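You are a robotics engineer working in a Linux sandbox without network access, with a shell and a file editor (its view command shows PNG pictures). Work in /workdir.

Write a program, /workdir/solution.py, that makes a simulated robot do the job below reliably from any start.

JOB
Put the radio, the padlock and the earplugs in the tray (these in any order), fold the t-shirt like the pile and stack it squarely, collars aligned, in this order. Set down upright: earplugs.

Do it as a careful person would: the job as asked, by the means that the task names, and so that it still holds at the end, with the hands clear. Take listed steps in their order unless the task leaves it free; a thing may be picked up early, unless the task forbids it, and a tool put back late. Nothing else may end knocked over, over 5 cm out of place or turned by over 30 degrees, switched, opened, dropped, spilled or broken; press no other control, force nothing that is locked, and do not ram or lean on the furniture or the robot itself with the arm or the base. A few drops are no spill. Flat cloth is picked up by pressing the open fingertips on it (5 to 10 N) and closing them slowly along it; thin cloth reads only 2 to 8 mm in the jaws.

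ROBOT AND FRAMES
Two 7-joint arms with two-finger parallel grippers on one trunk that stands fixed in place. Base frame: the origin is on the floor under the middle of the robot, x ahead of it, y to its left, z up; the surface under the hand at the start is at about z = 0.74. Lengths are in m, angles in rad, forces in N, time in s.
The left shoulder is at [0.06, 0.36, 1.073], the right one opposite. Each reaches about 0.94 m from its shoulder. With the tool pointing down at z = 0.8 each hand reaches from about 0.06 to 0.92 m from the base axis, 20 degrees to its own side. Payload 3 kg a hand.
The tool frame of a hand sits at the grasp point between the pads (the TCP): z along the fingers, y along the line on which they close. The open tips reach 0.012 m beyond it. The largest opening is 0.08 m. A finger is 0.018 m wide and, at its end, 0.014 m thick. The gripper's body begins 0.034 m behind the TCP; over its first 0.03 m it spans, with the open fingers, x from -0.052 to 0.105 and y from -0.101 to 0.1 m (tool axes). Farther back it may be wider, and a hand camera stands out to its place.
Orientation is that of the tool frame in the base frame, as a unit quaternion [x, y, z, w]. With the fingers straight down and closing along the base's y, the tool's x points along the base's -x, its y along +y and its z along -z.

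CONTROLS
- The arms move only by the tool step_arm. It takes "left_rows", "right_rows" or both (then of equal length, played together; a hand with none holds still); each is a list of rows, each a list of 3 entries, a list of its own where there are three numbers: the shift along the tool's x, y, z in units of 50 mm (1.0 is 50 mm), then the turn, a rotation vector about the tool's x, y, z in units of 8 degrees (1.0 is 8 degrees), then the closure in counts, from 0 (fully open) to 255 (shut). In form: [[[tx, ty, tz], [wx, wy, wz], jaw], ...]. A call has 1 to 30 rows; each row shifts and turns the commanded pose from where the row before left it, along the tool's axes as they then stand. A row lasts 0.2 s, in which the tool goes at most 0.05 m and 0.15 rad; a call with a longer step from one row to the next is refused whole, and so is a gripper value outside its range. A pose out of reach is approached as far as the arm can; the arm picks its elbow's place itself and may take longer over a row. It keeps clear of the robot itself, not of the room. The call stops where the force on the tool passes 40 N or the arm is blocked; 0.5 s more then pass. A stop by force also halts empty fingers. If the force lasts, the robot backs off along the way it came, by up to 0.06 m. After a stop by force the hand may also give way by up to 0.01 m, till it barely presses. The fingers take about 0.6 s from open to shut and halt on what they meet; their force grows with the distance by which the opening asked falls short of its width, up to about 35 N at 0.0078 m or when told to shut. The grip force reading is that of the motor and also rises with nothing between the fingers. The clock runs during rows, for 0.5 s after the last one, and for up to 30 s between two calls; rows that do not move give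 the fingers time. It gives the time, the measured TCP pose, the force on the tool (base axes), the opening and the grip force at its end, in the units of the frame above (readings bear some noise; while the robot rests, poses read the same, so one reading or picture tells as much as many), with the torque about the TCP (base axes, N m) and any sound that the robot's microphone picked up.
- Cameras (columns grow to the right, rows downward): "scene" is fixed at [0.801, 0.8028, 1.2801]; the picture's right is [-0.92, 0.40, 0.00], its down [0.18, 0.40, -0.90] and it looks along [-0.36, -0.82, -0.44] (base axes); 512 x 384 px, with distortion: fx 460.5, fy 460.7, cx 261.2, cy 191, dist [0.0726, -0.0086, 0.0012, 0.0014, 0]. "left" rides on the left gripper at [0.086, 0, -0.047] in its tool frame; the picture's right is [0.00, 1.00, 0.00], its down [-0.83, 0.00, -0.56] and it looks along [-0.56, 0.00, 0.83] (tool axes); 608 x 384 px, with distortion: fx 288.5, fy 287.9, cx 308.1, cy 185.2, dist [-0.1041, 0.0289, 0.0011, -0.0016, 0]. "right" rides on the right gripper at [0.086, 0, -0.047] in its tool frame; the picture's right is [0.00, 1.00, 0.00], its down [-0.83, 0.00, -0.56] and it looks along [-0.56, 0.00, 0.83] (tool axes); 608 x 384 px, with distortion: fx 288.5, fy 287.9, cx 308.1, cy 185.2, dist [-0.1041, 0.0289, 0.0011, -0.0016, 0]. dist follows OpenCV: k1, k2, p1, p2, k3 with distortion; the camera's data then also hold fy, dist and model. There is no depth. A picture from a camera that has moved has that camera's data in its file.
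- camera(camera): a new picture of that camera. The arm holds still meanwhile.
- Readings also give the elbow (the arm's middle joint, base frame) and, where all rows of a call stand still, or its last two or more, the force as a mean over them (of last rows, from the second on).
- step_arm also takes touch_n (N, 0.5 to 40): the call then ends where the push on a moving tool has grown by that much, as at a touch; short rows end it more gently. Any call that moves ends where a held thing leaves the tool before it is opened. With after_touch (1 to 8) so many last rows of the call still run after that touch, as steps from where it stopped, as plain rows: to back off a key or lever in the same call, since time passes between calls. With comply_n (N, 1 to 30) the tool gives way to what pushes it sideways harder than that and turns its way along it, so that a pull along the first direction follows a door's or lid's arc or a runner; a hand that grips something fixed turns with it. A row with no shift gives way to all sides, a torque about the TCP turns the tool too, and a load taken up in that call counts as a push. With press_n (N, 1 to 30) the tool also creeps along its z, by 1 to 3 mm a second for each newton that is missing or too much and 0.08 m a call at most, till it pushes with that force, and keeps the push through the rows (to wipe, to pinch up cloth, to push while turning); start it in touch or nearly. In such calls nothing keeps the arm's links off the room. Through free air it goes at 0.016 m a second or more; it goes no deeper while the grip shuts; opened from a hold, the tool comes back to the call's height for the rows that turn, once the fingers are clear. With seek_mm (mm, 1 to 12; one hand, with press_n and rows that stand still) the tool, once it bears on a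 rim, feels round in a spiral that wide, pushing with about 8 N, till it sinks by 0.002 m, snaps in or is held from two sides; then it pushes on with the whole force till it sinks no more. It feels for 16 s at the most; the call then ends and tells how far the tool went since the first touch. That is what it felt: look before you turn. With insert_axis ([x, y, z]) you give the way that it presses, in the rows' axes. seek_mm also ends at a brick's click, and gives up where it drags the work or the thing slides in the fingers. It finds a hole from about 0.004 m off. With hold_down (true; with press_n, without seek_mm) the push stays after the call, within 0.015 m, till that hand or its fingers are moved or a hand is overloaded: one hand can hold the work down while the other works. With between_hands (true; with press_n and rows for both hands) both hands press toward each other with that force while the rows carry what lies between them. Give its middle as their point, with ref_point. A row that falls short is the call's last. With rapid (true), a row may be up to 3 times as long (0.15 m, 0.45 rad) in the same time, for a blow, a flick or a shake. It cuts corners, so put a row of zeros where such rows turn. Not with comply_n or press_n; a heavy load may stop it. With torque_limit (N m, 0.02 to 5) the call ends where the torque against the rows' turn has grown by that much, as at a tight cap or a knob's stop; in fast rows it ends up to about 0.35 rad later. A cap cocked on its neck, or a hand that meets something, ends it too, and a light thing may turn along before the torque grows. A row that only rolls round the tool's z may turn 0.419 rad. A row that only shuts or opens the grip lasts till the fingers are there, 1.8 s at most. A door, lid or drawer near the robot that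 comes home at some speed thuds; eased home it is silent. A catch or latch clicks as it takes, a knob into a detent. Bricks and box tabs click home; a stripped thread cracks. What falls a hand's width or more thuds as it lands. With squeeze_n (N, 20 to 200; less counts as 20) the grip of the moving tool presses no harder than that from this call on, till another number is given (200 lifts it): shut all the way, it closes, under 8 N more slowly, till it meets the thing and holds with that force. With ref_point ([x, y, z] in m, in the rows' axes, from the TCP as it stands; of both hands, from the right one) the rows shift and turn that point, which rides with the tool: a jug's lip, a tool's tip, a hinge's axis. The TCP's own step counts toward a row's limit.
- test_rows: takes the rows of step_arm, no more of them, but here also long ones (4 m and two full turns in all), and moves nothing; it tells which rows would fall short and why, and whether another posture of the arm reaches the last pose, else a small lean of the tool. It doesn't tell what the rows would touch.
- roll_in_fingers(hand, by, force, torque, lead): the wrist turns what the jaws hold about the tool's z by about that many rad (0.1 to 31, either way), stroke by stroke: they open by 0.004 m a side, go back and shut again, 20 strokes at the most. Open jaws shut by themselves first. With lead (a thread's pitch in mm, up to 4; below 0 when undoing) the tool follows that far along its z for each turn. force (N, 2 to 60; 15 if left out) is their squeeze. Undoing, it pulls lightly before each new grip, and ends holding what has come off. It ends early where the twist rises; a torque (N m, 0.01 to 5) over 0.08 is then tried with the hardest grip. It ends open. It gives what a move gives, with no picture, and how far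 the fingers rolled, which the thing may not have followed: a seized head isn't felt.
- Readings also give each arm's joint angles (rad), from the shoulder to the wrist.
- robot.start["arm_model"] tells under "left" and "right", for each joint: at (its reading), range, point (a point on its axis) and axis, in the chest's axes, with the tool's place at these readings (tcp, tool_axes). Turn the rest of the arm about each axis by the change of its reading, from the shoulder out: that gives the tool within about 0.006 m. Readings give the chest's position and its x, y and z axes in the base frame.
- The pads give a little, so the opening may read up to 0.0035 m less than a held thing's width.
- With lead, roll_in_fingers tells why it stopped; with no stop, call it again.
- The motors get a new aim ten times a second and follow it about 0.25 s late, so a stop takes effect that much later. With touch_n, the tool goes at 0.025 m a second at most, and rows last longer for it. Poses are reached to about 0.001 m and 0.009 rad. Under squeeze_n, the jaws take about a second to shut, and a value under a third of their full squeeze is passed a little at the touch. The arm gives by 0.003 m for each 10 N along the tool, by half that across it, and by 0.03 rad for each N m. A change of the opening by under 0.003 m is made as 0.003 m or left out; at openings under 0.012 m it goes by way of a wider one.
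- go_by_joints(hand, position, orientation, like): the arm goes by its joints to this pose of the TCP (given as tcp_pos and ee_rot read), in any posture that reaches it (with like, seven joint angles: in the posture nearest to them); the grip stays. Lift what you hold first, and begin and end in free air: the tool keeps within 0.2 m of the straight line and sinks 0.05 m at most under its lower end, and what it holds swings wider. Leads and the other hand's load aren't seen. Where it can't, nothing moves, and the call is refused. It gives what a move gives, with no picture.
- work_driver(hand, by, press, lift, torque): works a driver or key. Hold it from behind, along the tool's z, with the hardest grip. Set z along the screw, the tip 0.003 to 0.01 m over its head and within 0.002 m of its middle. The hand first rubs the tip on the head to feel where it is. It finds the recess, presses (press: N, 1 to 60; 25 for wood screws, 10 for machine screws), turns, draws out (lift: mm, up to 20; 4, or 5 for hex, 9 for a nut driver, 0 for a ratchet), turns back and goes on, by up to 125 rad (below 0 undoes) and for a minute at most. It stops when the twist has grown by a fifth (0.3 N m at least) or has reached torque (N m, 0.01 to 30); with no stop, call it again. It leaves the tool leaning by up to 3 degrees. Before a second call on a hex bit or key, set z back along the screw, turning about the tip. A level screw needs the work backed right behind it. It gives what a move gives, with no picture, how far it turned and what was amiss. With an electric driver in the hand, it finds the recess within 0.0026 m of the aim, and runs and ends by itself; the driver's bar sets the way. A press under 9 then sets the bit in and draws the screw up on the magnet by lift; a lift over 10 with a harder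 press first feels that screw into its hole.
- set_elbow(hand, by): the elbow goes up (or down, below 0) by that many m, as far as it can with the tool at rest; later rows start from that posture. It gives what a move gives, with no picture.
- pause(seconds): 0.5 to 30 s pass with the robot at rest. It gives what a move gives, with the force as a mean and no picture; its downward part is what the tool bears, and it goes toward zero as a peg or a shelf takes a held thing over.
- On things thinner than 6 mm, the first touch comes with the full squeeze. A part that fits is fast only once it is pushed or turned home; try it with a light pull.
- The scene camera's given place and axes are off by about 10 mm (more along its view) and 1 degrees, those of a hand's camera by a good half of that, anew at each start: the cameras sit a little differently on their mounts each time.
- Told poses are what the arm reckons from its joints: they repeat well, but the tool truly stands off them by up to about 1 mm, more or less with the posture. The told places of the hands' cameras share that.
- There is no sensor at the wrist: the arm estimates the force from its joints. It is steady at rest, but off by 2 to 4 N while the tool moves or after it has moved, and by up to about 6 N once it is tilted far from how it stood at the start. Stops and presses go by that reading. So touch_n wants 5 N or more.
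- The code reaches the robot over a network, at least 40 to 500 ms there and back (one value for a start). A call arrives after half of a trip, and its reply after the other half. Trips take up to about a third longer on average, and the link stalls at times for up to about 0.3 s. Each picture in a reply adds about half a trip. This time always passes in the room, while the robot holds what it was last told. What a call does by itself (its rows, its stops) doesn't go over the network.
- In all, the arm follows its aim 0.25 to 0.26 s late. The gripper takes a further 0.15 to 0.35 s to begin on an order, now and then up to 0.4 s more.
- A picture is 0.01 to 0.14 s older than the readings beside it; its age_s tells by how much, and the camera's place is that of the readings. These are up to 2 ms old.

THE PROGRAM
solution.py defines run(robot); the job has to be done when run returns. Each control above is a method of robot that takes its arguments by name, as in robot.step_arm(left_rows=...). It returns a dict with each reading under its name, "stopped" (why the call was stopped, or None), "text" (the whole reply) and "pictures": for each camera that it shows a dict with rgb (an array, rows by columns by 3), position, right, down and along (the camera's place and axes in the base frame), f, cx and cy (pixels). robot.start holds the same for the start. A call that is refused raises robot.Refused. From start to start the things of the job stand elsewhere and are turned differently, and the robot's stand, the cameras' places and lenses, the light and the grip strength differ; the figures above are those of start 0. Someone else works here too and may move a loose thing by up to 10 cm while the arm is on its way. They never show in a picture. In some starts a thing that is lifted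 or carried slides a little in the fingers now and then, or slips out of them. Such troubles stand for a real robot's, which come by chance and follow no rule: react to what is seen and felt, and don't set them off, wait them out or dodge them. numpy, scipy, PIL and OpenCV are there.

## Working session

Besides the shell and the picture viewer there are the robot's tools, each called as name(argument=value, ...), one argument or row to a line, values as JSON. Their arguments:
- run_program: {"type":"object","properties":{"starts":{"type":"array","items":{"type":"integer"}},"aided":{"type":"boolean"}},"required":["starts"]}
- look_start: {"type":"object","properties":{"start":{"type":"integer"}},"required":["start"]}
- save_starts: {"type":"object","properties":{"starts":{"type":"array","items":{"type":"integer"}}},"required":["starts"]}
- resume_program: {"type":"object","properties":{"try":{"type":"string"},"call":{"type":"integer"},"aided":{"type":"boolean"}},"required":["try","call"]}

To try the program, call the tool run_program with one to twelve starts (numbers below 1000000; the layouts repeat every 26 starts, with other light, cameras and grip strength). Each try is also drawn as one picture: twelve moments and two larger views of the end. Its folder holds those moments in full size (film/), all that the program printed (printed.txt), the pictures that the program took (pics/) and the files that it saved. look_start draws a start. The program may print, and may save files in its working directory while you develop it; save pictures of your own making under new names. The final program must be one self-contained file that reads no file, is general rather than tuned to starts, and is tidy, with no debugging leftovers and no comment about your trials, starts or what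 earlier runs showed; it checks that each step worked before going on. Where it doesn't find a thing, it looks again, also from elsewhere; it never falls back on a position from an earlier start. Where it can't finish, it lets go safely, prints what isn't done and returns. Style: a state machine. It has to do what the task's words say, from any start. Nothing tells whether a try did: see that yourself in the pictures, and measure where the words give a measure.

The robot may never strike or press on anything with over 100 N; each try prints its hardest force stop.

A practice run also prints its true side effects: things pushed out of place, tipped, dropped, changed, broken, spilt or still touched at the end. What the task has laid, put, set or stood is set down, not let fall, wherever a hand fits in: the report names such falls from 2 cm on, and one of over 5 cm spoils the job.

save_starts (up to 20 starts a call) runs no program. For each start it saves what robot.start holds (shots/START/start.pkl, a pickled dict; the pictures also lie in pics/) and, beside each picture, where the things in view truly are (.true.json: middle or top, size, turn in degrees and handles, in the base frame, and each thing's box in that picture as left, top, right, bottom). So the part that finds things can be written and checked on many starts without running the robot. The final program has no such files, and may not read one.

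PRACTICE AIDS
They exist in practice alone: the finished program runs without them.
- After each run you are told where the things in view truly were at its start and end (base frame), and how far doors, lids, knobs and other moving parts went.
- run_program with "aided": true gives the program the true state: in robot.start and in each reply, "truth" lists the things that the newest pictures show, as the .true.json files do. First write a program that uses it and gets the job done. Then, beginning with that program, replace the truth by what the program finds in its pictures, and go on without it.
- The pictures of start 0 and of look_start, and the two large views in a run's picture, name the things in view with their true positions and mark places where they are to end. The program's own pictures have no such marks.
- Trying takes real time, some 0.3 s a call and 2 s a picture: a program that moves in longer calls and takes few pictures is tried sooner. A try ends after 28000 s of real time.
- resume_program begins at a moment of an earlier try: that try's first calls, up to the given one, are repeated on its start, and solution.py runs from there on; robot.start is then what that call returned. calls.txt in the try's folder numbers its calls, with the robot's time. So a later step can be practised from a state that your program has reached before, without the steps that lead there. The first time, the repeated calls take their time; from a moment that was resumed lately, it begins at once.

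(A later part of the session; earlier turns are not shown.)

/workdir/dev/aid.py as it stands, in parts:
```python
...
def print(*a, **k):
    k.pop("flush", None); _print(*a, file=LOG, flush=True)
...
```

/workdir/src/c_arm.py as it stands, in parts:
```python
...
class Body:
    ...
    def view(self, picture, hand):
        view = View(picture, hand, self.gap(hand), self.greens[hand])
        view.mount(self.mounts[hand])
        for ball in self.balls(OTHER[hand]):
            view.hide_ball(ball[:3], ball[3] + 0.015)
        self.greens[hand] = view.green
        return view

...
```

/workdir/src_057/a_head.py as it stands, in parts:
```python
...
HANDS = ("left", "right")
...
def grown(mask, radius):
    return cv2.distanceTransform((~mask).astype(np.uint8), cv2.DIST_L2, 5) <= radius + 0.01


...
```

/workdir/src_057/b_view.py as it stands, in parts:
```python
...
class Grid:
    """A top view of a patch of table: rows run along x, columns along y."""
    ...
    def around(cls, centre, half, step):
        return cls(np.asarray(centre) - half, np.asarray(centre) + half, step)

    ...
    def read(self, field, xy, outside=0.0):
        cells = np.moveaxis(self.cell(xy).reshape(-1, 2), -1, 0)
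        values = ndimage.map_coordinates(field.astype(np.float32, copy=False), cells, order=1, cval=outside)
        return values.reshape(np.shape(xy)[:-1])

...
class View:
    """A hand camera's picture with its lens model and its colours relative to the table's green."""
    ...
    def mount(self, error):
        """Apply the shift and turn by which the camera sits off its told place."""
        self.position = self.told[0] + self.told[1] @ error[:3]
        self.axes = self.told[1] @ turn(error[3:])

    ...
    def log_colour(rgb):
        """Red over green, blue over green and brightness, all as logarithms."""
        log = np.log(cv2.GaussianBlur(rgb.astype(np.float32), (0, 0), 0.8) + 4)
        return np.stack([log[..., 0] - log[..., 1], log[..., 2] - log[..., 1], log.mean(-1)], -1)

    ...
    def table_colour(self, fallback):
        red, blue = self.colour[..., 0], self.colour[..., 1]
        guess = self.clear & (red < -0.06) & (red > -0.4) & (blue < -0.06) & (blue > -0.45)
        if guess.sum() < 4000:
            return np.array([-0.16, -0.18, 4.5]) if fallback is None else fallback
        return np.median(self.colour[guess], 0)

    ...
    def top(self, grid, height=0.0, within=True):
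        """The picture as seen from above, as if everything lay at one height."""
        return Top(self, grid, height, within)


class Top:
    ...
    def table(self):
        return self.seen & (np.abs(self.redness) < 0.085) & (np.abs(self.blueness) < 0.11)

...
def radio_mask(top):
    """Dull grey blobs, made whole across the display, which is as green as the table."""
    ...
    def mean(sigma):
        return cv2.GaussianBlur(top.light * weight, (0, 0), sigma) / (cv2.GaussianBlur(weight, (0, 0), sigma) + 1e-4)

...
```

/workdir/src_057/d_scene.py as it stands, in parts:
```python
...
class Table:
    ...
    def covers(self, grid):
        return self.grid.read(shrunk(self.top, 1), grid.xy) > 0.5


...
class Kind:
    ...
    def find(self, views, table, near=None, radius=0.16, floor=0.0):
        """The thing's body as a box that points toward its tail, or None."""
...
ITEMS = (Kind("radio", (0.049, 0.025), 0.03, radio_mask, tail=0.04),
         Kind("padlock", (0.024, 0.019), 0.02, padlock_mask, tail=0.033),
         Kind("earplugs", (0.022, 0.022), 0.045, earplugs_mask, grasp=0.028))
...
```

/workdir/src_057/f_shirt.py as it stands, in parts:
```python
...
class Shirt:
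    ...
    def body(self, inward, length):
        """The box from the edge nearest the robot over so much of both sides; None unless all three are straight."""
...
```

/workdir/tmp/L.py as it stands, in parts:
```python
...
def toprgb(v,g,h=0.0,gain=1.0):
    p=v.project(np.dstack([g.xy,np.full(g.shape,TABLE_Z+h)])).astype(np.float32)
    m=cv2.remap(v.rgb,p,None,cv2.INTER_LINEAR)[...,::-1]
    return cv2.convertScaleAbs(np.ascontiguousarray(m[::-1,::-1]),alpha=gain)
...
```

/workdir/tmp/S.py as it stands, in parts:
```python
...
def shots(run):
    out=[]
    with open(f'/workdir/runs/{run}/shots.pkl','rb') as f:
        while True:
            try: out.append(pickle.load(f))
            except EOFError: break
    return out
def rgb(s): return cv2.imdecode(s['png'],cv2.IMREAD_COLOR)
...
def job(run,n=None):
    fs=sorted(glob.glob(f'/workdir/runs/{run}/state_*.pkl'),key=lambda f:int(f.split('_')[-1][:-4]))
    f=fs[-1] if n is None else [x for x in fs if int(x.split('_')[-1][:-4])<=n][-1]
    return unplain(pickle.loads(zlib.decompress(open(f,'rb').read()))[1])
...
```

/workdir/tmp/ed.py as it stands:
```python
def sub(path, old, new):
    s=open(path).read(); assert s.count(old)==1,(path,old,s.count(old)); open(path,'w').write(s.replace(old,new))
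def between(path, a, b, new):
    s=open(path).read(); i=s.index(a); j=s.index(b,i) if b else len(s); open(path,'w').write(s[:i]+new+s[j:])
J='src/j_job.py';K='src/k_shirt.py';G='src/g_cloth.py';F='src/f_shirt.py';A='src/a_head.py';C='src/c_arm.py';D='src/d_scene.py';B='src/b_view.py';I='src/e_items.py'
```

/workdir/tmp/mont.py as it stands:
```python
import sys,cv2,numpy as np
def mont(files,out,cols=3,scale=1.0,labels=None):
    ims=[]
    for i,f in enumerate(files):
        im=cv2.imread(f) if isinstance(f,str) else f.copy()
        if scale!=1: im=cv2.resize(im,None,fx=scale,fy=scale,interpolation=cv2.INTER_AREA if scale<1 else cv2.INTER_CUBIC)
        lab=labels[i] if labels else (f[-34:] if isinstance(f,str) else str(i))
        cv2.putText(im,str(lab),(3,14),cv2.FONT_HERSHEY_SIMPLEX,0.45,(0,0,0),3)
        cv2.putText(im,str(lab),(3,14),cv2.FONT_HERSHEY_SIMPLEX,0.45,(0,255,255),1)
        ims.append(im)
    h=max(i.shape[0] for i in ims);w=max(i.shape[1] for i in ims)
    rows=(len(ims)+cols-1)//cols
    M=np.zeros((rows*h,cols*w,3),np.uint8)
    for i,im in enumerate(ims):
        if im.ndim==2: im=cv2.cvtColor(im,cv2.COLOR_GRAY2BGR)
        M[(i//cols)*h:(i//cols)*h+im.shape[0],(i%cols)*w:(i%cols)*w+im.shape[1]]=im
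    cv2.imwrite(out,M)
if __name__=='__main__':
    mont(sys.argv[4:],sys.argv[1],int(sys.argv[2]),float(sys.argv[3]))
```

View /workdir/tmp/a.png

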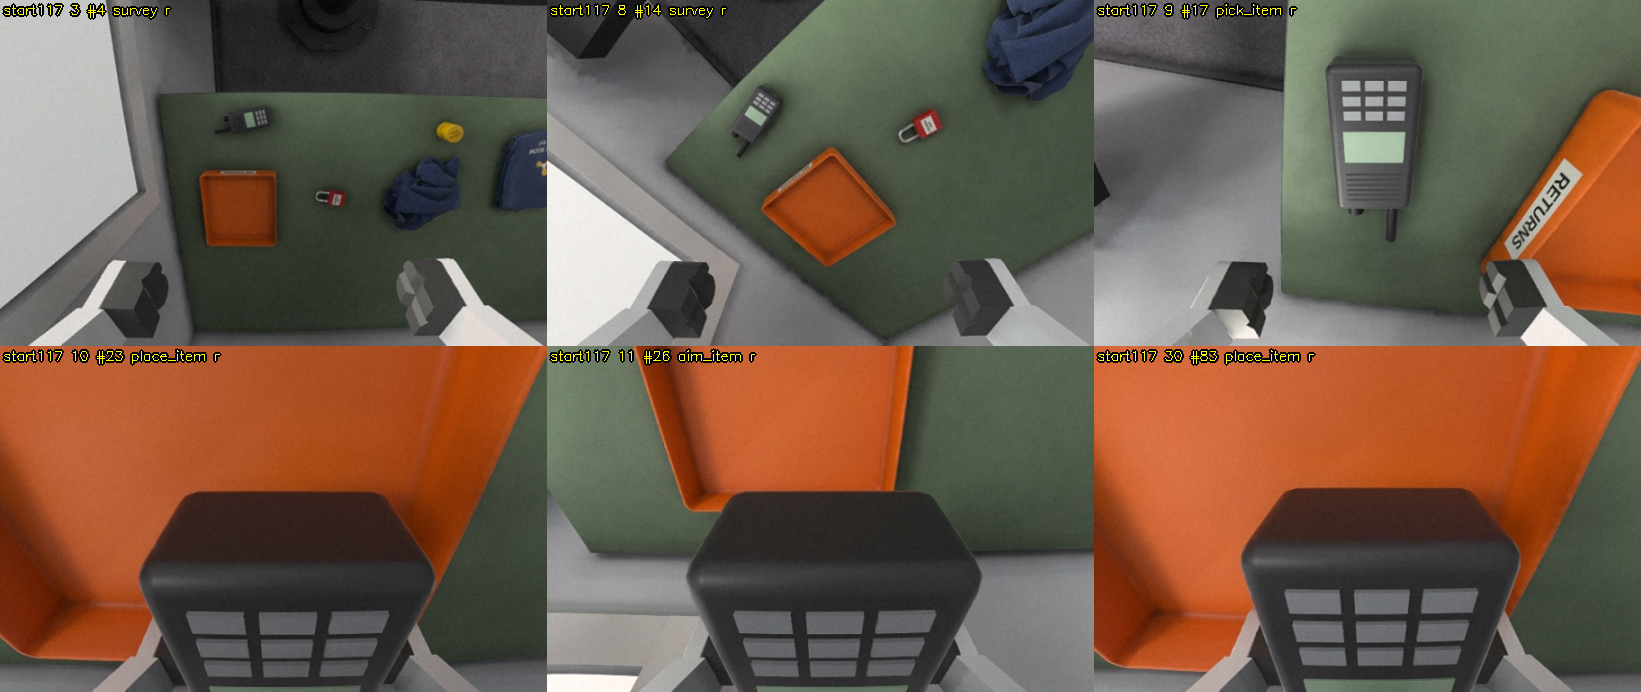

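View /workdir/tmp/b.png

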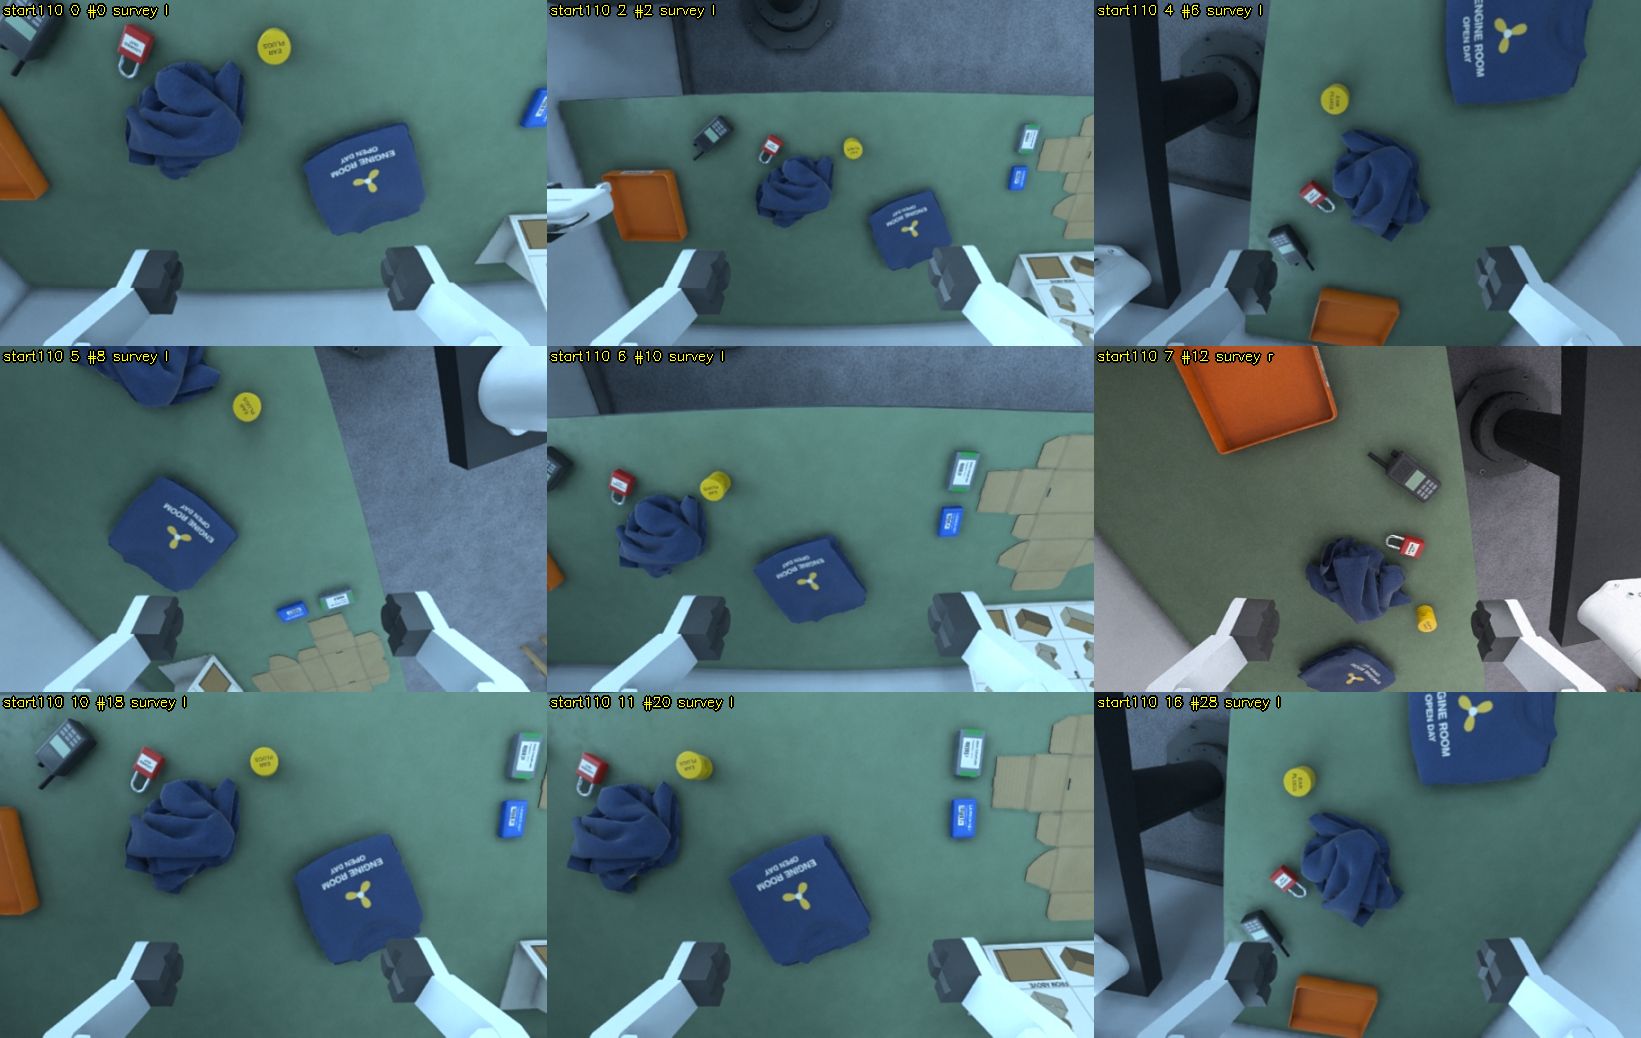

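```bash
cd /workdir; export PYTHONPATH=$PYTHONPATH:tmp; python3 - <<'E'
from S import *
S=shots('064_start117')
for k in (9,10,11,30):
    print(k,[(n,t) for n,t in S[k]['truth'].items() if 'tray' in n or 'radio' in n])
for n in (14,24,26,84):
    j=job('064_start117',n); print(n,j.tray.centre,j.tray.half*2,np.degrees(j.tray.angle), j.way and (j.way.goal.centre,np.degrees(j.way.goal.angle), j.way.grasp))
S=shots('064_start110')
for k in range(12):
    v=view(S[k]); print(k,v.hand,v.green,np.median(v.colour[150:200,250:350].reshape(-1,3),0))
E
cat src/c_arm.py
```

```text
9 [('radio', {'name': 'radio', 'centre': [0.455, -0.338, 0.755], 'size': [0.05, 0.138, 0.03], 'yaw': -168.0, 'tilt': 0, 'foot_top_z': [0.74, 0.77]}), ('shirt tray', {'name': 'shirt tray', 'top': [0.69, -0.35, 0.744], 'size': [0.184, 0.204], 'yaw': -90.0}), ('tray', {'name': 'tray', 'centre': [0.69, -0.35, 0.76], 'size': [0.19, 0.21, 0.04], 'yaw': -90.0, 'tilt': 0, 'foot_top_z': [0.74, 0.78]})]
10 [('radio', {'name': 'radio', 'centre': [0.73, -0.399, 0.808], 'size': [0.05, 0.138, 0.03], 'yaw': 180.0, 'tilt': 1, 'foot_top_z': [0.792, 0.823]}), ('shirt tray', {'name': 'shirt tray', 'top': [0.69, -0.35, 0.744], 'size': [0.184, 0.204], 'yaw': -90.0}), ('tray', {'name': 'tray', 'centre': [0.69, -0.35, 0.76], 'size': [0.19, 0.21, 0.04], 'yaw': -90.0, 'tilt': 0, 'foot_top_z': [0.74, 0.78]})]
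11 [('radio', {'name': 'radio', 'centre': [0.73, -0.399, 0.959], 'size': [0.05, 0.138, 0.03], 'yaw': 180.0, 'tilt': 0, 'foot_top_z': [0.943, 0.974]}), ('shirt tray', {'name': 'shirt tray', 'top': [0.69, -0.35, 0.744], 'size': [0.184, 0.204], 'yaw': -90.0}), ('tray', {'name': 'tray', 'centre': [0.69, -0.35, 0.76], 'size': [0.19, 0.21, 0.04], 'yaw': -90.0, 'tilt': 0, 'foot_top_z': [0.74, 0.78]})]
30 [('radio', {'name': 'radio', 'centre': [0.735, -0.386, 0.808], 'size': [0.05, 0.138, 0.03], 'yaw': -178.0, 'tilt': 5, 'foot_top_z': [0.786, 0.829]}), ('shirt tray', {'name': 'shirt tray', 'top': [0.69, -0.35, 0.744], 'size': [0.184, 0.204], 'yaw': -90.0}), ('tray', {'name': 'tray', 'centre': [0.69, -0.35, 0.76], 'size': [0.19, 0.21, 0.04], 'yaw': -90.0, 'tilt': 0, 'foot_top_z': [0.74, 0.78]})]
14 [ 0.69  -0.348] [0.218 0.2  ] 179.92096860173547 (array([ 0.73 , -0.378]), np.float64(89.92096860173547), array([ 0.452, -0.319,  0.756, -1.362,  0.   ,  0.   ]))
24 [ 0.69  -0.348] [0.218 0.2  ] 179.92096860173547 (array([ 0.73 , -0.378]), np.float64(89.92096860173547), array([ 0.73 , -0.378,  0.756, -1.572,  0.   ,  0.   ]))
26 [ 0.693 -0.351] [0.218 0.2  ] 181.03199952362013 (array([ 0.733, -0.38 ]), np.float64(91.03199952362014), array([ 0.73 , -0.378,  0.756, -1.572,  0.   ,  0.   ]))
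84 [ 0.694 -0.337] [0.218 0.2  ] 181.89351781610603 (array([ 0.734, -0.365]), np.float64(91.89351781610603), array([ 0.734, -0.365,  0.756, -1.538,  0.   ,  0.   ]))
0 left [-0.16 -0.18  4.5 ] [-0.401 -0.033  4.487]
1 right [-0.152 -0.144  4.451] [ 0.743 -0.775  4.3  ]
2 left [-0.08  -0.111  4.904] [-0.386 -0.036  4.411]
3 right [-0.152 -0.145  4.495] [-0.142 -0.142  4.5  ]
4 left [-0.16 -0.18  4.5 ] [-0.457  0.485  4.052]
5 left [-0.078 -0.115  4.897] [-0.383 -0.039  4.724]
6 left [-0.078 -0.114  4.943] [-0.39  -0.048  4.719]
7 right [-0.154 -0.143  4.521] [-0.149 -0.14   4.607]
8 right [-0.155 -0.144  4.345] [-0.111 -0.148  4.27 ]
9 right [-0.152 -0.14   4.337] [ 0.748 -0.752  4.308]
10 left [-0.16 -0.18  4.5 ] [-0.396 -0.028  4.467]
11 left [-0.077 -0.114  4.96 ] [-0.393  0.187  4.395]


# ---------------------------------------------------------------- arms

class Arm:
    """One arm's kinematics, to foresee whether it reaches a pose and where its links will pass."""

    LEAST_SPAN, SPAN = 0.205, 0.692
    HAND_BALLS = np.array([(x, y, -0.05, 0.017) for x in (-0.017, 0.017) for y in (-0.086, 0.086)]
                          + [(0, y, -0.08, 0.032) for y in (-0.07, 0.07)]
                          + [(0.088, 0, -0.055, 0.022), (-0.032, 0, -0.058, 0.024), (0.05, 0, -0.125, 0.04),
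                             (0, 0, -0.14, 0.055), (0, 0, -0.207, 0.062), (0, 0, -0.255, 0.05)])

    def __init__(self, model, chest, chest_axes):
        chest, chest_axes = np.array(chest), np.array(chest_axes)
        self.zero, self.limits = np.array(model["at"]), np.array(model["range"])
        self.points = chest + np.array(model["point"]) @ chest_axes
        self.axes = np.array([unit(a) for a in np.array(model["axis"]) @ chest_axes])
        self.tcp = chest + np.array(model["tcp"]) @ chest_axes
        self.tool = (np.array(model["tool_axes"]) @ chest_axes).T
        self.shoulder = self.points[1]
        self.cross = np.array([np.cross(np.eye(3), a) for a in self.axes])

    def forward(self, joints):
        """The TCP, the tool's axes, and a point on and the direction of each joint's axis."""
        angles = (joints - self.zero)[:, None, None]
        turns = np.eye(3) + np.sin(angles) * self.cross + (1 - np.cos(angles)) * (self.cross @ self.cross)
        rotation, shift = np.eye(3), np.zeros(3)
        points, axes = np.empty((7, 3)), np.empty((7, 3))
        for i in range(7):
            points[i], axes[i] = rotation @ self.points[i] + shift, rotation @ self.axes[i]
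            rotation = rotation @ turns[i]
            shift = points[i] - rotation @ self.points[i]
        return rotation @ self.tcp + shift, rotation @ self.tool, points, axes

    def advance(self, joints, goal, free=np.ones(7), rounds=5):
        """The joints after the least motion of the free ones to a pose, and the arm's balls there; or None."""
        axes_wanted = tool_axes(goal)
        for _ in range(rounds):
            tcp, tool, points, axes = self.forward(joints)
            spin = axes_wanted @ tool.T
            error = np.r_[goal[:3] - tcp, 0.5 * (spin - spin.T)[[2, 0, 1], [1, 2, 0]]]
            if np.abs(error).max() < 0.002:
                inside = (joints > self.limits[:, 0] - 0.005) & (joints < self.limits[:, 1] + 0.005)
                return (joints, self.balls(tcp, tool, points, axes)) if inside.all() else None
            jacobian = np.r_[np.cross(axes, tcp - points).T, axes.T] * free
            step = jacobian.T @ np.linalg.solve(jacobian @ jacobian.T + 1e-4 * np.eye(6), error)
            joints = joints + step * min(1.0, 0.5 / np.abs(step).max())
        return None

    def posture(self, goal, twist=0.0):
        """Joints for a pose with the elbow up, twisted to the left by so much; or None."""
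        bearing = angle_of(goal[:2] - self.shoulder[:2])
        seed = np.array([bearing + twist, 0.3, -twist, 1.9, 0.0, 0.9, goal[3] - bearing])
        seed[[0, 2, 6]] *= np.sign(self.axes[[0, 2, 6], 2])
        reached = self.advance(seed, goal, np.array([1, 1, 0, 1, 1, 1, 1]), 20)
        return reached and reached[0]

    def balls(self, tcp, tool, points, axes):
        """Balls (x, y, z, radius) that wrap the hand, the forearm and the elbow."""
        elbow, wrist = points[3], points[5]
        links = [(*elbow - 0.04 * axes[3], 0.07), (*elbow + 0.04 * axes[3], 0.07), (*(2 * elbow + wrist) / 3, 0.075),
                 (*wrist, 0.065), (*wrist - 0.075 * axes[5], 0.056), (*(elbow + 2 * wrist) / 3 - 0.07 * axes[5], 0.05)]
        return np.r_[np.c_[tcp + self.HAND_BALLS[:, :3] @ tool.T, self.HAND_BALLS[:, 3]], links]

    def wrist(self, places, p):
        """Where the wrist's centre and its bulge would be with the TCP at these places, turned like pose p."""
        along = tool_axes(p)[:, 2]
        flange = places - 0.207 * along
        back = self.shoulder - flange
        back -= (back @ along)[..., None] * along
        back /= np.linalg.norm(back, axis=-1, keepdims=True)
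        return flange + 0.088 * back, flange + 0.088 * back + 0.075 * back @ np.cross(np.eye(3), along)

    def span(self, p):
        """How far the wrist's centre is from the shoulder in a pose."""
        return np.linalg.norm(self.wrist(p[:3], p)[0] - self.shoulder)

    def fits(self, places, p, walls):
        """A quick guess at whether the arm has reach and room with its TCP at these places."""
        centre, bulge = self.wrist(places, p)
        roomy = [bulge[..., :2] @ normal - offset > 0.065 for normal, offset in walls]
        return np.all(roomy + [np.linalg.norm(centre - self.shoulder, axis=-1) < self.SPAN], 0)

    def clears_trunk(self, xy):
        """Whether the arm gets over these places without crossing too closely before the trunk."""
        offset = np.asarray(xy) - self.shoulder[:2]
        return -np.sign(self.shoulder[1]) * offset[..., 1] < 1.5 * offset[..., 0]

    def leaned(self, p):
        """The pose with the fingers swung outward by as little as brings it within reach."""
        if self.span(p) <= self.SPAN:
            return p
        outward = np.r_[0, 0, 0, 0, heading(angle_of(p[:2] - self.shoulder[:2]) - p[3])]
        low, high = 0.0, 1.25
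        for _ in range(9):
            middle = (low + high) / 2
            low, high = (low, middle) if self.span(p + middle * outward) <= self.SPAN else (middle, high)
        return p + high * outward

    def lean(self, p):
        """By how much the fingers have to swing outward to reach a pose."""
        return np.linalg.norm(self.leaned(p) - p)

    def yaws(self, xy, yaw, period=2 * math.pi):
        """All yaws equal to this one up to the period that the last joint can take over xy."""
        bearing = angle_of(np.asarray(xy) - self.shoulder[:2])
        low, high = np.sort(self.limits[6] * self.axes[6, 2] / abs(self.axes[6, 2])) + bearing
        first = low + 0.1 + (yaw - low - 0.1) % period
        return list(np.arange(first, high - 0.1, period))


class Body:
    """Both arms: their readings, their moves and their cameras."""

    def __init__(self, robot):
        self.robot, self.reply = robot, robot.start
        start = robot.start
        self.arms = {h: Arm(start["arm_model"][h], start["chest position"], start["chest axes"]) for h in HANDS}
        self.jaws = {h: self.counts(self.gap(h)) for h in HANDS}
        self.mounts = {h: np.zeros(6) for h in HANDS}
        self.greens = dict.fromkeys(HANDS)
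        self.walls = []

    @staticmethod
    def counts(opening):
        return int(np.clip(round(255 * (1 - opening / 0.08)), 0, 255))

    def gap(self, hand):
        return self.reply[hand + "_finger_gap"]

    def joints(self, hand):
        return np.array(self.reply[hand + "_joint angles"], float)

    def axes(self, hand):
        return Rotation.from_quat(self.reply[hand + "_ee_rot"]).as_matrix()

    def pose(self, hand):
        axes = self.axes(hand)
        lean = unit(axes[:2, 2]) * math.acos(np.clip(-axes[2, 2], -1, 1))
        yaw = angle_of((turn((lean[1], -lean[0], 0)).T @ axes @ FINGERS_DOWN)[:, 0])
        arm = self.arms[hand]
        rough = (angle_of(self.reply[hand + "_tcp_pos"][:2] - arm.shoulder[:2])
                 + self.joints(hand)[6] * np.sign(arm.axes[6, 2]))
        yaw = rough + wrap(yaw - rough)
        return np.r_[self.reply[hand + "_tcp_pos"], yaw, lean @ heading(yaw), lean @ left_of(heading(yaw))]

    def balls(self, hand):
        """Balls round the arm as it stands, with one for the fingers."""
        arm = self.arms[hand]
        return np.r_[arm.balls(*arm.forward(self.joints(hand))), [(*self.pose(hand)[:3], 0.02 + self.gap(hand) / 2)]]

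    def view(self, picture, hand):
        view = View(picture, hand, self.gap(hand), self.greens[hand])
        view.mount(self.mounts[hand])
        for ball in self.balls(OTHER[hand]):
            view.hide_ball(ball[:3], ball[3] + 0.015)
        self.greens[hand] = view.green
        return view

    def look(self, hand):
        return self.view(self.robot.camera(camera=hand)["pictures"][hand], hand)

    def sample(self, paths, shift, spin, lean=True, starts=None):
        """Cut the hands' paths, which have equally many waypoints, into common steps no longer than given."""
        hands = list(paths)
        corners = np.array([[(starts or {}).get(h, self.pose(h)), *paths[h]] for h in hands]).swapaxes(0, 1)

        def cost(a, b):
            gap = b - a
            return max(np.linalg.norm(gap[:, :3], axis=1).max() / shift, np.linalg.norm(gap[:, 3:], axis=1).max() / spin)

        def fitted(poses):
            return np.array([self.arms[h].leaned(p) for h, p in zip(hands, poses)]) if lean else poses

        steps, last = [], corners[0]
        for goal in corners[1:]:
            first, goal = last, fitted(goal)
            count = max(1, math.ceil(cost(first, goal) - 1e-6))
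            for share in np.arange(1, count + 1) / count:
                here = fitted(first + (goal - first) * share)
                parts = max(1, math.ceil(cost(last, here) - 1e-6))
                steps += [last + (here - last) * i / parts for i in range(1, parts + 1)]
                last = here
        return {h: [s[i] for s in steps] for i, h in enumerate(hands)}

    def foresee(self, hand, path, start=None, lean=True, solids=()):
        """The least room left to walls and solids along a path, and the pose and joints at its end."""
        first, joints = start or (self.pose(hand), self.joints(hand))
        steps = self.sample({hand: path}, 0.05, 0.25, lean, {hand: first})[hand]
        rooms = []
        for step in [first] + steps:
            reached = self.arms[hand].advance(joints, step)
            if reached is None:
                return -1.0, None
            joints, balls = reached
            rooms.append(self.room(balls, solids))
        return self.least(rooms), (steps[-1], joints)

    @staticmethod
    def least(rooms):
        """The least of these rooms, but for a first stretch on which the arm only gets out of a tight place."""
        first = next((i for i in range(1, len(rooms)) if rooms[i] < rooms[i - 1] - 0.001), len(rooms) - 1)
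        return min(rooms[first:])

    def room(self, balls, solids):
        """The least room between balls and the table, the walls with what may hang on them, and solids."""
        bottoms = balls[:, 2] - balls[:, 3] - TABLE_Z
        trim = np.where(balls[:, 2] + balls[:, 3] > TABLE_Z + 0.11, 0.018, -0.008)
        return min([bottoms.min() + 0.003]
                   + [(balls[:, :2] @ normal - offset - balls[:, 3] - trim).min() for normal, offset in self.walls]
                   + [np.maximum(s.distance(balls[:, :2]) - balls[:, 3], bottoms - s.height + 0.007).min() for s in solids])

    def posture(self, hand, goal, twist, solids):
        """Joints for a pose in which the arm is clear of walls and solids; or None."""
        arm = self.arms[hand]
        joints = arm.posture(goal, twist)
        return None if joints is None or self.room(arm.balls(*arm.forward(joints)), solids) < 0.01 else joints

    def play(self, steps, jaws, **options):
        """Send the steps as rows; tell whether the hands got to the last one."""
        count = len(next(iter(steps.values())))
        for first in range(0, count, 30):
            rows = {}
            for hand, poses in steps.items():
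                place, axes = self.pose(hand)[:3], self.axes(hand)
                rows[hand + "_rows"] = []
                for p, jaw in zip(poses[first:first + 30], jaws[hand][first:]):
                    shift, spin = axes.T @ (p[:3] - place), turn_vector(axes.T @ tool_axes(p))
                    rows[hand + "_rows"].append([(shift / 0.05).tolist(), (spin / math.radians(8)).tolist(), int(jaw)])
                    place, axes, self.jaws[hand] = p[:3], tool_axes(p), int(jaw)
            self.reply = self.robot.step_arm(**rows, **options)
            ends = {h: poses[:first + 30][-1] for h, poses in steps.items()}
            if self.reply["stopped"] or any(np.linalg.norm(self.pose(h)[:3] - p[:3]) > 0.007
                                            or abs(self.pose(h)[3] - p[3]) > 0.06 for h, p in ends.items()):
                return False
        return True

    def move(self, paths, speed=0.22, spin=0.68, opening=None, lean=True, **options):
        """Move the hands along their waypoints together; tell whether they arrived."""
        steps = self.sample(paths, 0.2 * speed, 0.2 * spin, lean)
        if speed > 0.22 or spin > 0.68:
            options["rapid"] = True
        jaws = {h: [self.jaws[h] if opening is None else self.counts(opening)] * len(steps[h]) for h in steps}
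        return self.play(steps, jaws, **options)

    def travel(self, paths, **options):
        """A move through free air, which has to arrive."""
        if not self.move(paths, **options):
            raise Trouble(f"the arm did not get there ({self.reply['stopped'] or 'out of reach'})")

    def rising(self, hand, height):
        """The hand's way up to a height; close before the trunk it leads forward too."""
        here = self.pose(hand)
        top = raised(here, height)
        top[0] = max(top[0], math.sqrt(max(0.0, 0.31 ** 2 - top[1] ** 2)))
        return [raised(here, min(height, here[2] - TABLE_Z + 0.02)), top]

    def swing_room(self, hand, joints, solids=()):
        """The least room on the way to these joints when all of them turn evenly."""
        arm, first = self.arms[hand], self.joints(hand)
        way = np.linspace(first, joints, 3 + int(np.abs(joints - first).max() / 0.25))
        return self.least([self.room(arm.balls(*arm.forward(q)), solids) for q in way])

    def swing(self, hand, goal, joints):
        """Go to a pose by the joints, in the posture given; tell whether the robot had a way there."""
        try:
            self.reply = self.robot.go_by_joints(hand=hand, position=goal[:3].tolist(), like=joints.tolist(),
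                                                 orientation=Rotation.from_matrix(tool_axes(goal)).as_quat().tolist())
        except self.robot.Refused:
            return False
        if self.reply["stopped"] or np.linalg.norm(self.pose(hand)[:3] - goal[:3]) > 0.01:
            raise Trouble(f"the arm did not get there ({self.reply['stopped']})")
        return True

    def grip(self, openings, rows=1, **options):
        self.jaws.update({h: self.counts(width) for h, width in openings.items()})
        still = {h + "_rows": [[[0, 0, 0], [0, 0, 0], self.jaws[h]]] * rows for h in openings}
        self.reply = self.robot.step_arm(**still, **options)
```

View /workdir/runs/064_start117/film/05_70s.png

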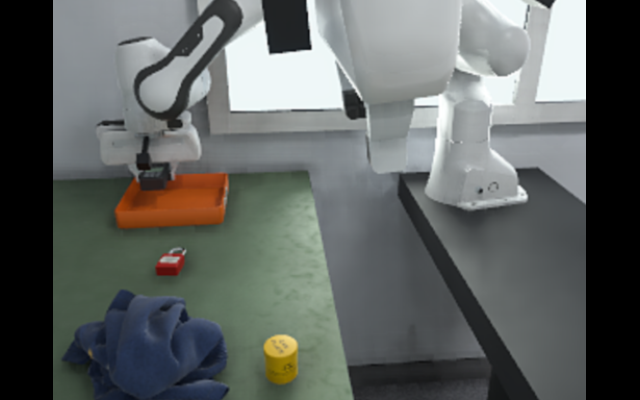

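```bash
cd /workdir; export PYTHONPATH=$PYTHONPATH:tmp; cat tmp/r2.py tmp/r6.py tmp/L.py; nproc; ls runs | wc -l; cat > tmp/c1.py <<'E'
from S import *
seen={}
for d in sorted(glob.glob('runs/*/shots.pkl')):
    r=d.split('/')[1]; s=int(r.split('start')[1])
    if s in seen: continue
    out=[]
    try:
      with open(d,'rb') as f:
        for _ in range(4): out.append(pickle.load(f))
    except Exception: continue
    if out[0]['state']!='survey': continue
    seen[s]=[(x['hand'],rgb(x)) for x in out]
for d in sorted(glob.glob('shots/*/start.pkl')):
    s=int(d.split('/')[1])
    if s not in seen:
        st=pickle.load(open(d,'rb')); seen[s]=[(h,st['pictures'][h]['rgb']) for h in HANDS]
pickle.dump(seen,open('tmp/casts.pkl','wb'))
rows=[]
for s,v in seen.items():
    for h,im in v[:2]:
        c=View.log_colour(im); r,b=c[...,0].ravel(),c[...,1].ravel()
        ok=(r+b<-0.15)&(r+b>-0.7)&(abs(r-b)<0.7)
        H,xe,ye=np.histogram2d(r[ok],b[ok],bins=70,range=[[-0.9,0.5]]*2); H=cv2.GaussianBlur(H,(0,0),1.5)
        i,j=np.unravel_index(H.argmax(),H.shape); m=(abs(r-xe[i]-0.01)<0.07)&(abs(b-ye[j]-0.01)<0.07)
        rows.append((s,h,np.median(r[m]),np.median(b[m]),np.median(c[...,2].ravel()[m]),m.mean()))
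print(len(rows))
rows.sort(key=lambda x:x[2]-x[3])
for x in rows[:12]+rows[-12:]: print(x[:2],np.round(x[2:],3))
a=np.array([x[2:] for x in rows]); print('sum',np.percentile(a[:,0]+a[:,1],[0,1,5,50,95,99,100]).round(3),'diff',np.percentile(a[:,0]-a[:,1],[0,1,5,50,95,99,100]).round(3),'light',np.percentile(a[:,2],[0,1,5,50,95,99,100]).round(2),'share',np.percentile(a[:,3],[0,1,5,50]).round(2))
E
python3 tmp/c1.py
```

```text
from S import *
import importlib.util
OLD={}
exec(''.join(open(f).read() for f in sorted(glob.glob('/workdir/src_055/*.py'))),OLD)
errs={0:[],1:[]}
for d in sorted(glob.glob('runs/05[0-6]_*')+glob.glob('runs/04[0-9]_*')+glob.glob('runs/03[0-9]_*')):
    run=d[5:]
    try: S=shots(run);j=job(run,15)
    except Exception as e: continue
    if j.table is None: continue
    for ki,name,off in ((0,'radio',0.02),(1,'padlock',0.0165)):
      k=ITEMS[ki];k0=OLD['ITEMS'][ki]
      done=set()
      for i,x in enumerate(S):
        if x['state'] in ('pick_item','check_item') and x['state'] not in done:
            t=[t for n,t in x['truth'].items() if name in n]
            if not t or x['hand']=='scene': continue
            ang=np.radians(t[0]['yaw']+90)
            c=np.array(t[0]['centre'][:2])-off*heading(ang)
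            if np.linalg.norm(x['pic']['position'][:2]-c)>0.15: continue
            if x['state']=='check_item' and j.tray.distance(c)>0: continue
            done.add(x['state']);v=view(x);fl=0.004*(x['state']=='check_item')
            a,b=k0.find([v],j.table,c,floor=fl),k.find([v],j.table,c,floor=fl)
            f=lambda b: (99,99,9) if b is None else (*np.round(1000*b.local(c),1),round(float(wrap(b.angle-ang)),2))
            if ki==0 and not fl:errs[0].append(f(a));errs[1].append(f(b))
            if max(np.abs(f(b))/(5,3.5,0.08))>1 and ki==0 or (abs(f(a)[2]-f(b)[2])>0.5): print(run,name,i,x['state'],np.array(f(a)),np.array(f(b)),flush=True)
for e in errs.values(): print(len(e),np.median(np.abs(e),0),np.percentile(np.abs(e),90,0))
from S import *
# survey regression: radio and padlock from all survey views
for d in sorted(glob.glob('runs/05[3-6]_*')):
    run=d[5:]
    try: S=shots(run);j=job(run,15)
    except Exception as e: continue
    if j.table is None: continue
    V=[x for x in S if x['state'] in ('survey','') and x['hand']!='scene']
    vs=[view(x) for x in V]
    for v in vs: v.mount(j.body.mounts[v.hand])
    out=[]
    for ki,name,off in ((0,'radio',0.02),(1,'padlock',0.0165)):
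        t=V[-1]['truth'].get(name)
        if not t: continue
        ang=np.radians(t['yaw']+90);c=np.array(t['centre'][:2])-off*heading(ang)
        b=ITEMS[ki].find(vs,j.table)
        out+=[(99,99,9) if b is None else (*np.round(1000*b.local(c),1),round(float(wrap(b.angle-ang,np.pi if ki else 2*np.pi)),2))]
    print(run,np.array(out).ravel(),flush=True)
import glob,pickle,sys,os
sys.path.insert(0,'/workdir/tmp')
from mont import mont
exec(''.join(open(f).read() for f in sorted(glob.glob('/workdir/src/*.py'))))
np.set_printoptions(precision=3,suppress=True,linewidth=170)
TR=pickle.load(open('/workdir/tmp/truth.pkl','rb'))
def toprgb(v,g,h=0.0,gain=1.0):
    p=v.project(np.dstack([g.xy,np.full(g.shape,TABLE_Z+h)])).astype(np.float32)
    m=cv2.remap(v.rgb,p,None,cv2.INTER_LINEAR)[...,::-1]
    return cv2.convertScaleAbs(np.ascontiguousarray(m[::-1,::-1]),alpha=gain)
def px(g,xy):
    c=g.cell(np.asarray(xy)[...,:2]);return np.stack([g.shape[1]-1-c[...,1],g.shape[0]-1-c[...,0]],-1).round().astype(np.int32)
def dot(im,g,xy,col=(0,0,255),r=3):
    for p in px(g,xy).reshape(-1,2): cv2.circle(im,tuple(map(int,p)),r,col,-1)
def poly(im,g,xy,col=(0,255,255),closed_=True): cv2.polylines(im,[px(g,xy)],closed_,col,1)
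2
188
200
(110, 'left') [-0.388 -0.037  4.565  0.62 ]
(23, 'right') [-0.246 -0.099  4.688  0.445]
(122, 'left') [-0.246 -0.135  4.655  0.646]
(15, 'left') [-0.228 -0.122  4.532  0.632]
(73, 'left') [-0.233 -0.127  4.587  0.559]
(93, 'left') [-0.222 -0.121  4.577  0.654]
(20, 'left') [-0.22  -0.119  4.601  0.692]
(34, 'left') [-0.242 -0.143  4.709  0.604]
(105, 'left') [-0.221 -0.125  4.587  0.605]
(109, 'left') [-0.211 -0.131  4.675  0.682]
(93, 'right') [-0.201 -0.128  4.543  0.466]
(104, 'right') [-0.19  -0.123  4.694  0.531]
(121, 'right') [-0.13  -0.259  4.613  0.474]
(6, 'right') [-0.103 -0.237  4.602  0.537]
(64, 'right') [-0.151 -0.288  4.53   0.463]
(128, 'right') [-0.102 -0.248  4.569  0.642]
(77, 'left') [-0.1   -0.255  4.549  0.655]
(84, 'left') [-0.077 -0.233  4.404  0.611]
(5, 'left') [-0.071 -0.241  4.728  0.61 ]
(13, 'right') [-0.066 -0.237  4.614  0.612]
(65, 'right') [-0.099 -0.271  4.591  0.532]
(32, 'left') [-0.064 -0.24   4.51   0.618]
(4, 'right') [-0.059 -0.25   4.724  0.491]
(24, 'right') [-0.055 -0.246  4.651  0.493]
sum [-0.439 -0.409 -0.388 -0.343 -0.303 -0.29  -0.285] diff [-0.351 -0.111 -0.073  0.021  0.134  0.176  0.191] light [4.13 4.24 4.36 4.57 4.77 4.86 4.9 ] share [0.27 0.29 0.41 0.56]
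```

```bash
cd /workdir; export PYTHONPATH=$PYTHONPATH:tmp; cp -r src src_064; python3 - <<'E'
from ed import *
sub(B,"guess = self.clear & (red < -0.06) & (red > -0.4) & (blue < -0.06) & (blue > -0.45)","guess = self.clear & (np.abs(red + blue + 0.4) < 0.19) & (np.abs(red - blue) < 0.65)")
E
cat > tmp/c2.py <<'E'
from S import *
OLD={}
exec(''.join(open(f).read() for f in sorted(glob.glob('/workdir/src_064/*.py'))),OLD)
for d in sorted(glob.glob('runs/064_*')):
    S=shots(d[5:]); D=[]
    for i,x in enumerate(S[::2]):
        v=view(x); a=OLD['View'].table_colour(v,np.full(3,9.)); b=v.table_colour(np.full(3,9.))
        D.append(np.r_[a,b])
    D=np.array(D); both=(D[:,0]<5)&(D[:,3]<5)
    print(d,len(D),'fallbacks',(D[:,0]>5).sum(),(D[:,3]>5).sum(),'maxdiff',np.abs(D[both,:3]-D[both,3:]).max(0),'only new',D[(D[:,0]>5)&(D[:,3]<5),3:][:3].tolist(), 'med',np.median(D[both,3:],0),flush=True)
E
python3 tmp/c2.py; python3 - <<'E'
from S import *
S=shots('064_start117'); j=job('064_start117',14)
vs=[view(x) for x in S[:9]]
for v in vs: v.mount(j.body.mounts[v.hand])
b=j.items['radio']; print('survey',b.centre,np.degrees(b.angle))
for i,v in enumerate(vs+[view(S[9])]):
    c=ITEMS[0].find([v],j.table,b.centre); print(i,c and (c.centre,np.degrees(c.angle)))
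g=Grid.around(b.centre,0.12,0.001); ims=[]
for v in vs+[view(S[9])]:
    t=v.top(g,0.015,j.table.covers(g))
    if t.seen.mean()<0.2: continue
    im=toprgb(v,g,0.015,1.5); m=(t.grey & ~grown(radio_mask(t),4))[::-1,::-1]; im2=im.copy(); im2[m]=(0,0,255); im2[~t.seen[::-1,::-1]]//=3
    ims+=[im,im2]
mont(ims,'tmp/a.png',6,1.1,['']*len(ims))
E
```

```text
runs/064_start110 18 fallbacks 7 0 maxdiff [0.308 0.076 0.34 ] only new [[-0.3869943618774414, -0.03774547576904297, 4.571380615234375], [-0.3949298858642578, -0.03531694412231445, 4.432775497436523], [-0.3842325210571289, -0.03594470024108887, 4.651486396789551]] med [-0.384 -0.039  4.597]
runs/064_start114 23 fallbacks 0 0 maxdiff [0.003 0.002 0.017] only new [] med [-0.157 -0.177  4.793]
runs/064_start116 26 fallbacks 0 0 maxdiff [0.002 0.001 0.006] only new [] med [-0.118 -0.165  4.785]
runs/064_start117 16 fallbacks 0 0 maxdiff [0.    0.    0.001] only new [] med [-0.128 -0.192  4.279]
runs/064_start120 23 fallbacks 0 0 maxdiff [0.    0.    0.002] only new [] med [-0.142 -0.172  4.508]
runs/064_start122 27 fallbacks 0 0 maxdiff [0.    0.    0.003] only new [] med [-0.245 -0.135  4.643]
runs/064_start123 30 fallbacks 0 0 maxdiff [0.001 0.001 0.011] only new [] med [-0.154 -0.183  4.469]
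runs/064_start124 34 fallbacks 0 0 maxdiff [0.    0.    0.002] only new [] med [-0.165 -0.18   4.525]
runs/064_start126 23 fallbacks 0 0 maxdiff [0.    0.    0.002] only new [] med [-0.17  -0.167  4.482]
runs/064_start128 27 fallbacks 0 0 maxdiff [0.003 0.003 0.047] only new [] med [-0.185 -0.212  4.665]
runs/064_start135 24 fallbacks 0 0 maxdiff [0.002 0.002 0.018] only new [] med [-0.158 -0.218  4.494]
runs/064_start173 26 fallbacks 0 0 maxdiff [0.    0.001 0.003] only new [] med [-0.154 -0.157  4.789]
survey [ 0.452 -0.319] 101.9637396841238
0 None
1 (array([ 0.452, -0.317]), np.float64(281.8027857366171))
2 None
3 (array([ 0.453, -0.319]), np.float64(281.86458710262946))
4 None
5 None
6 None
7 None
8 (array([ 0.453, -0.318]), np.float64(282.52603065137276))
9 (array([ 0.453, -0.318]), np.float64(281.9977814954545))
```

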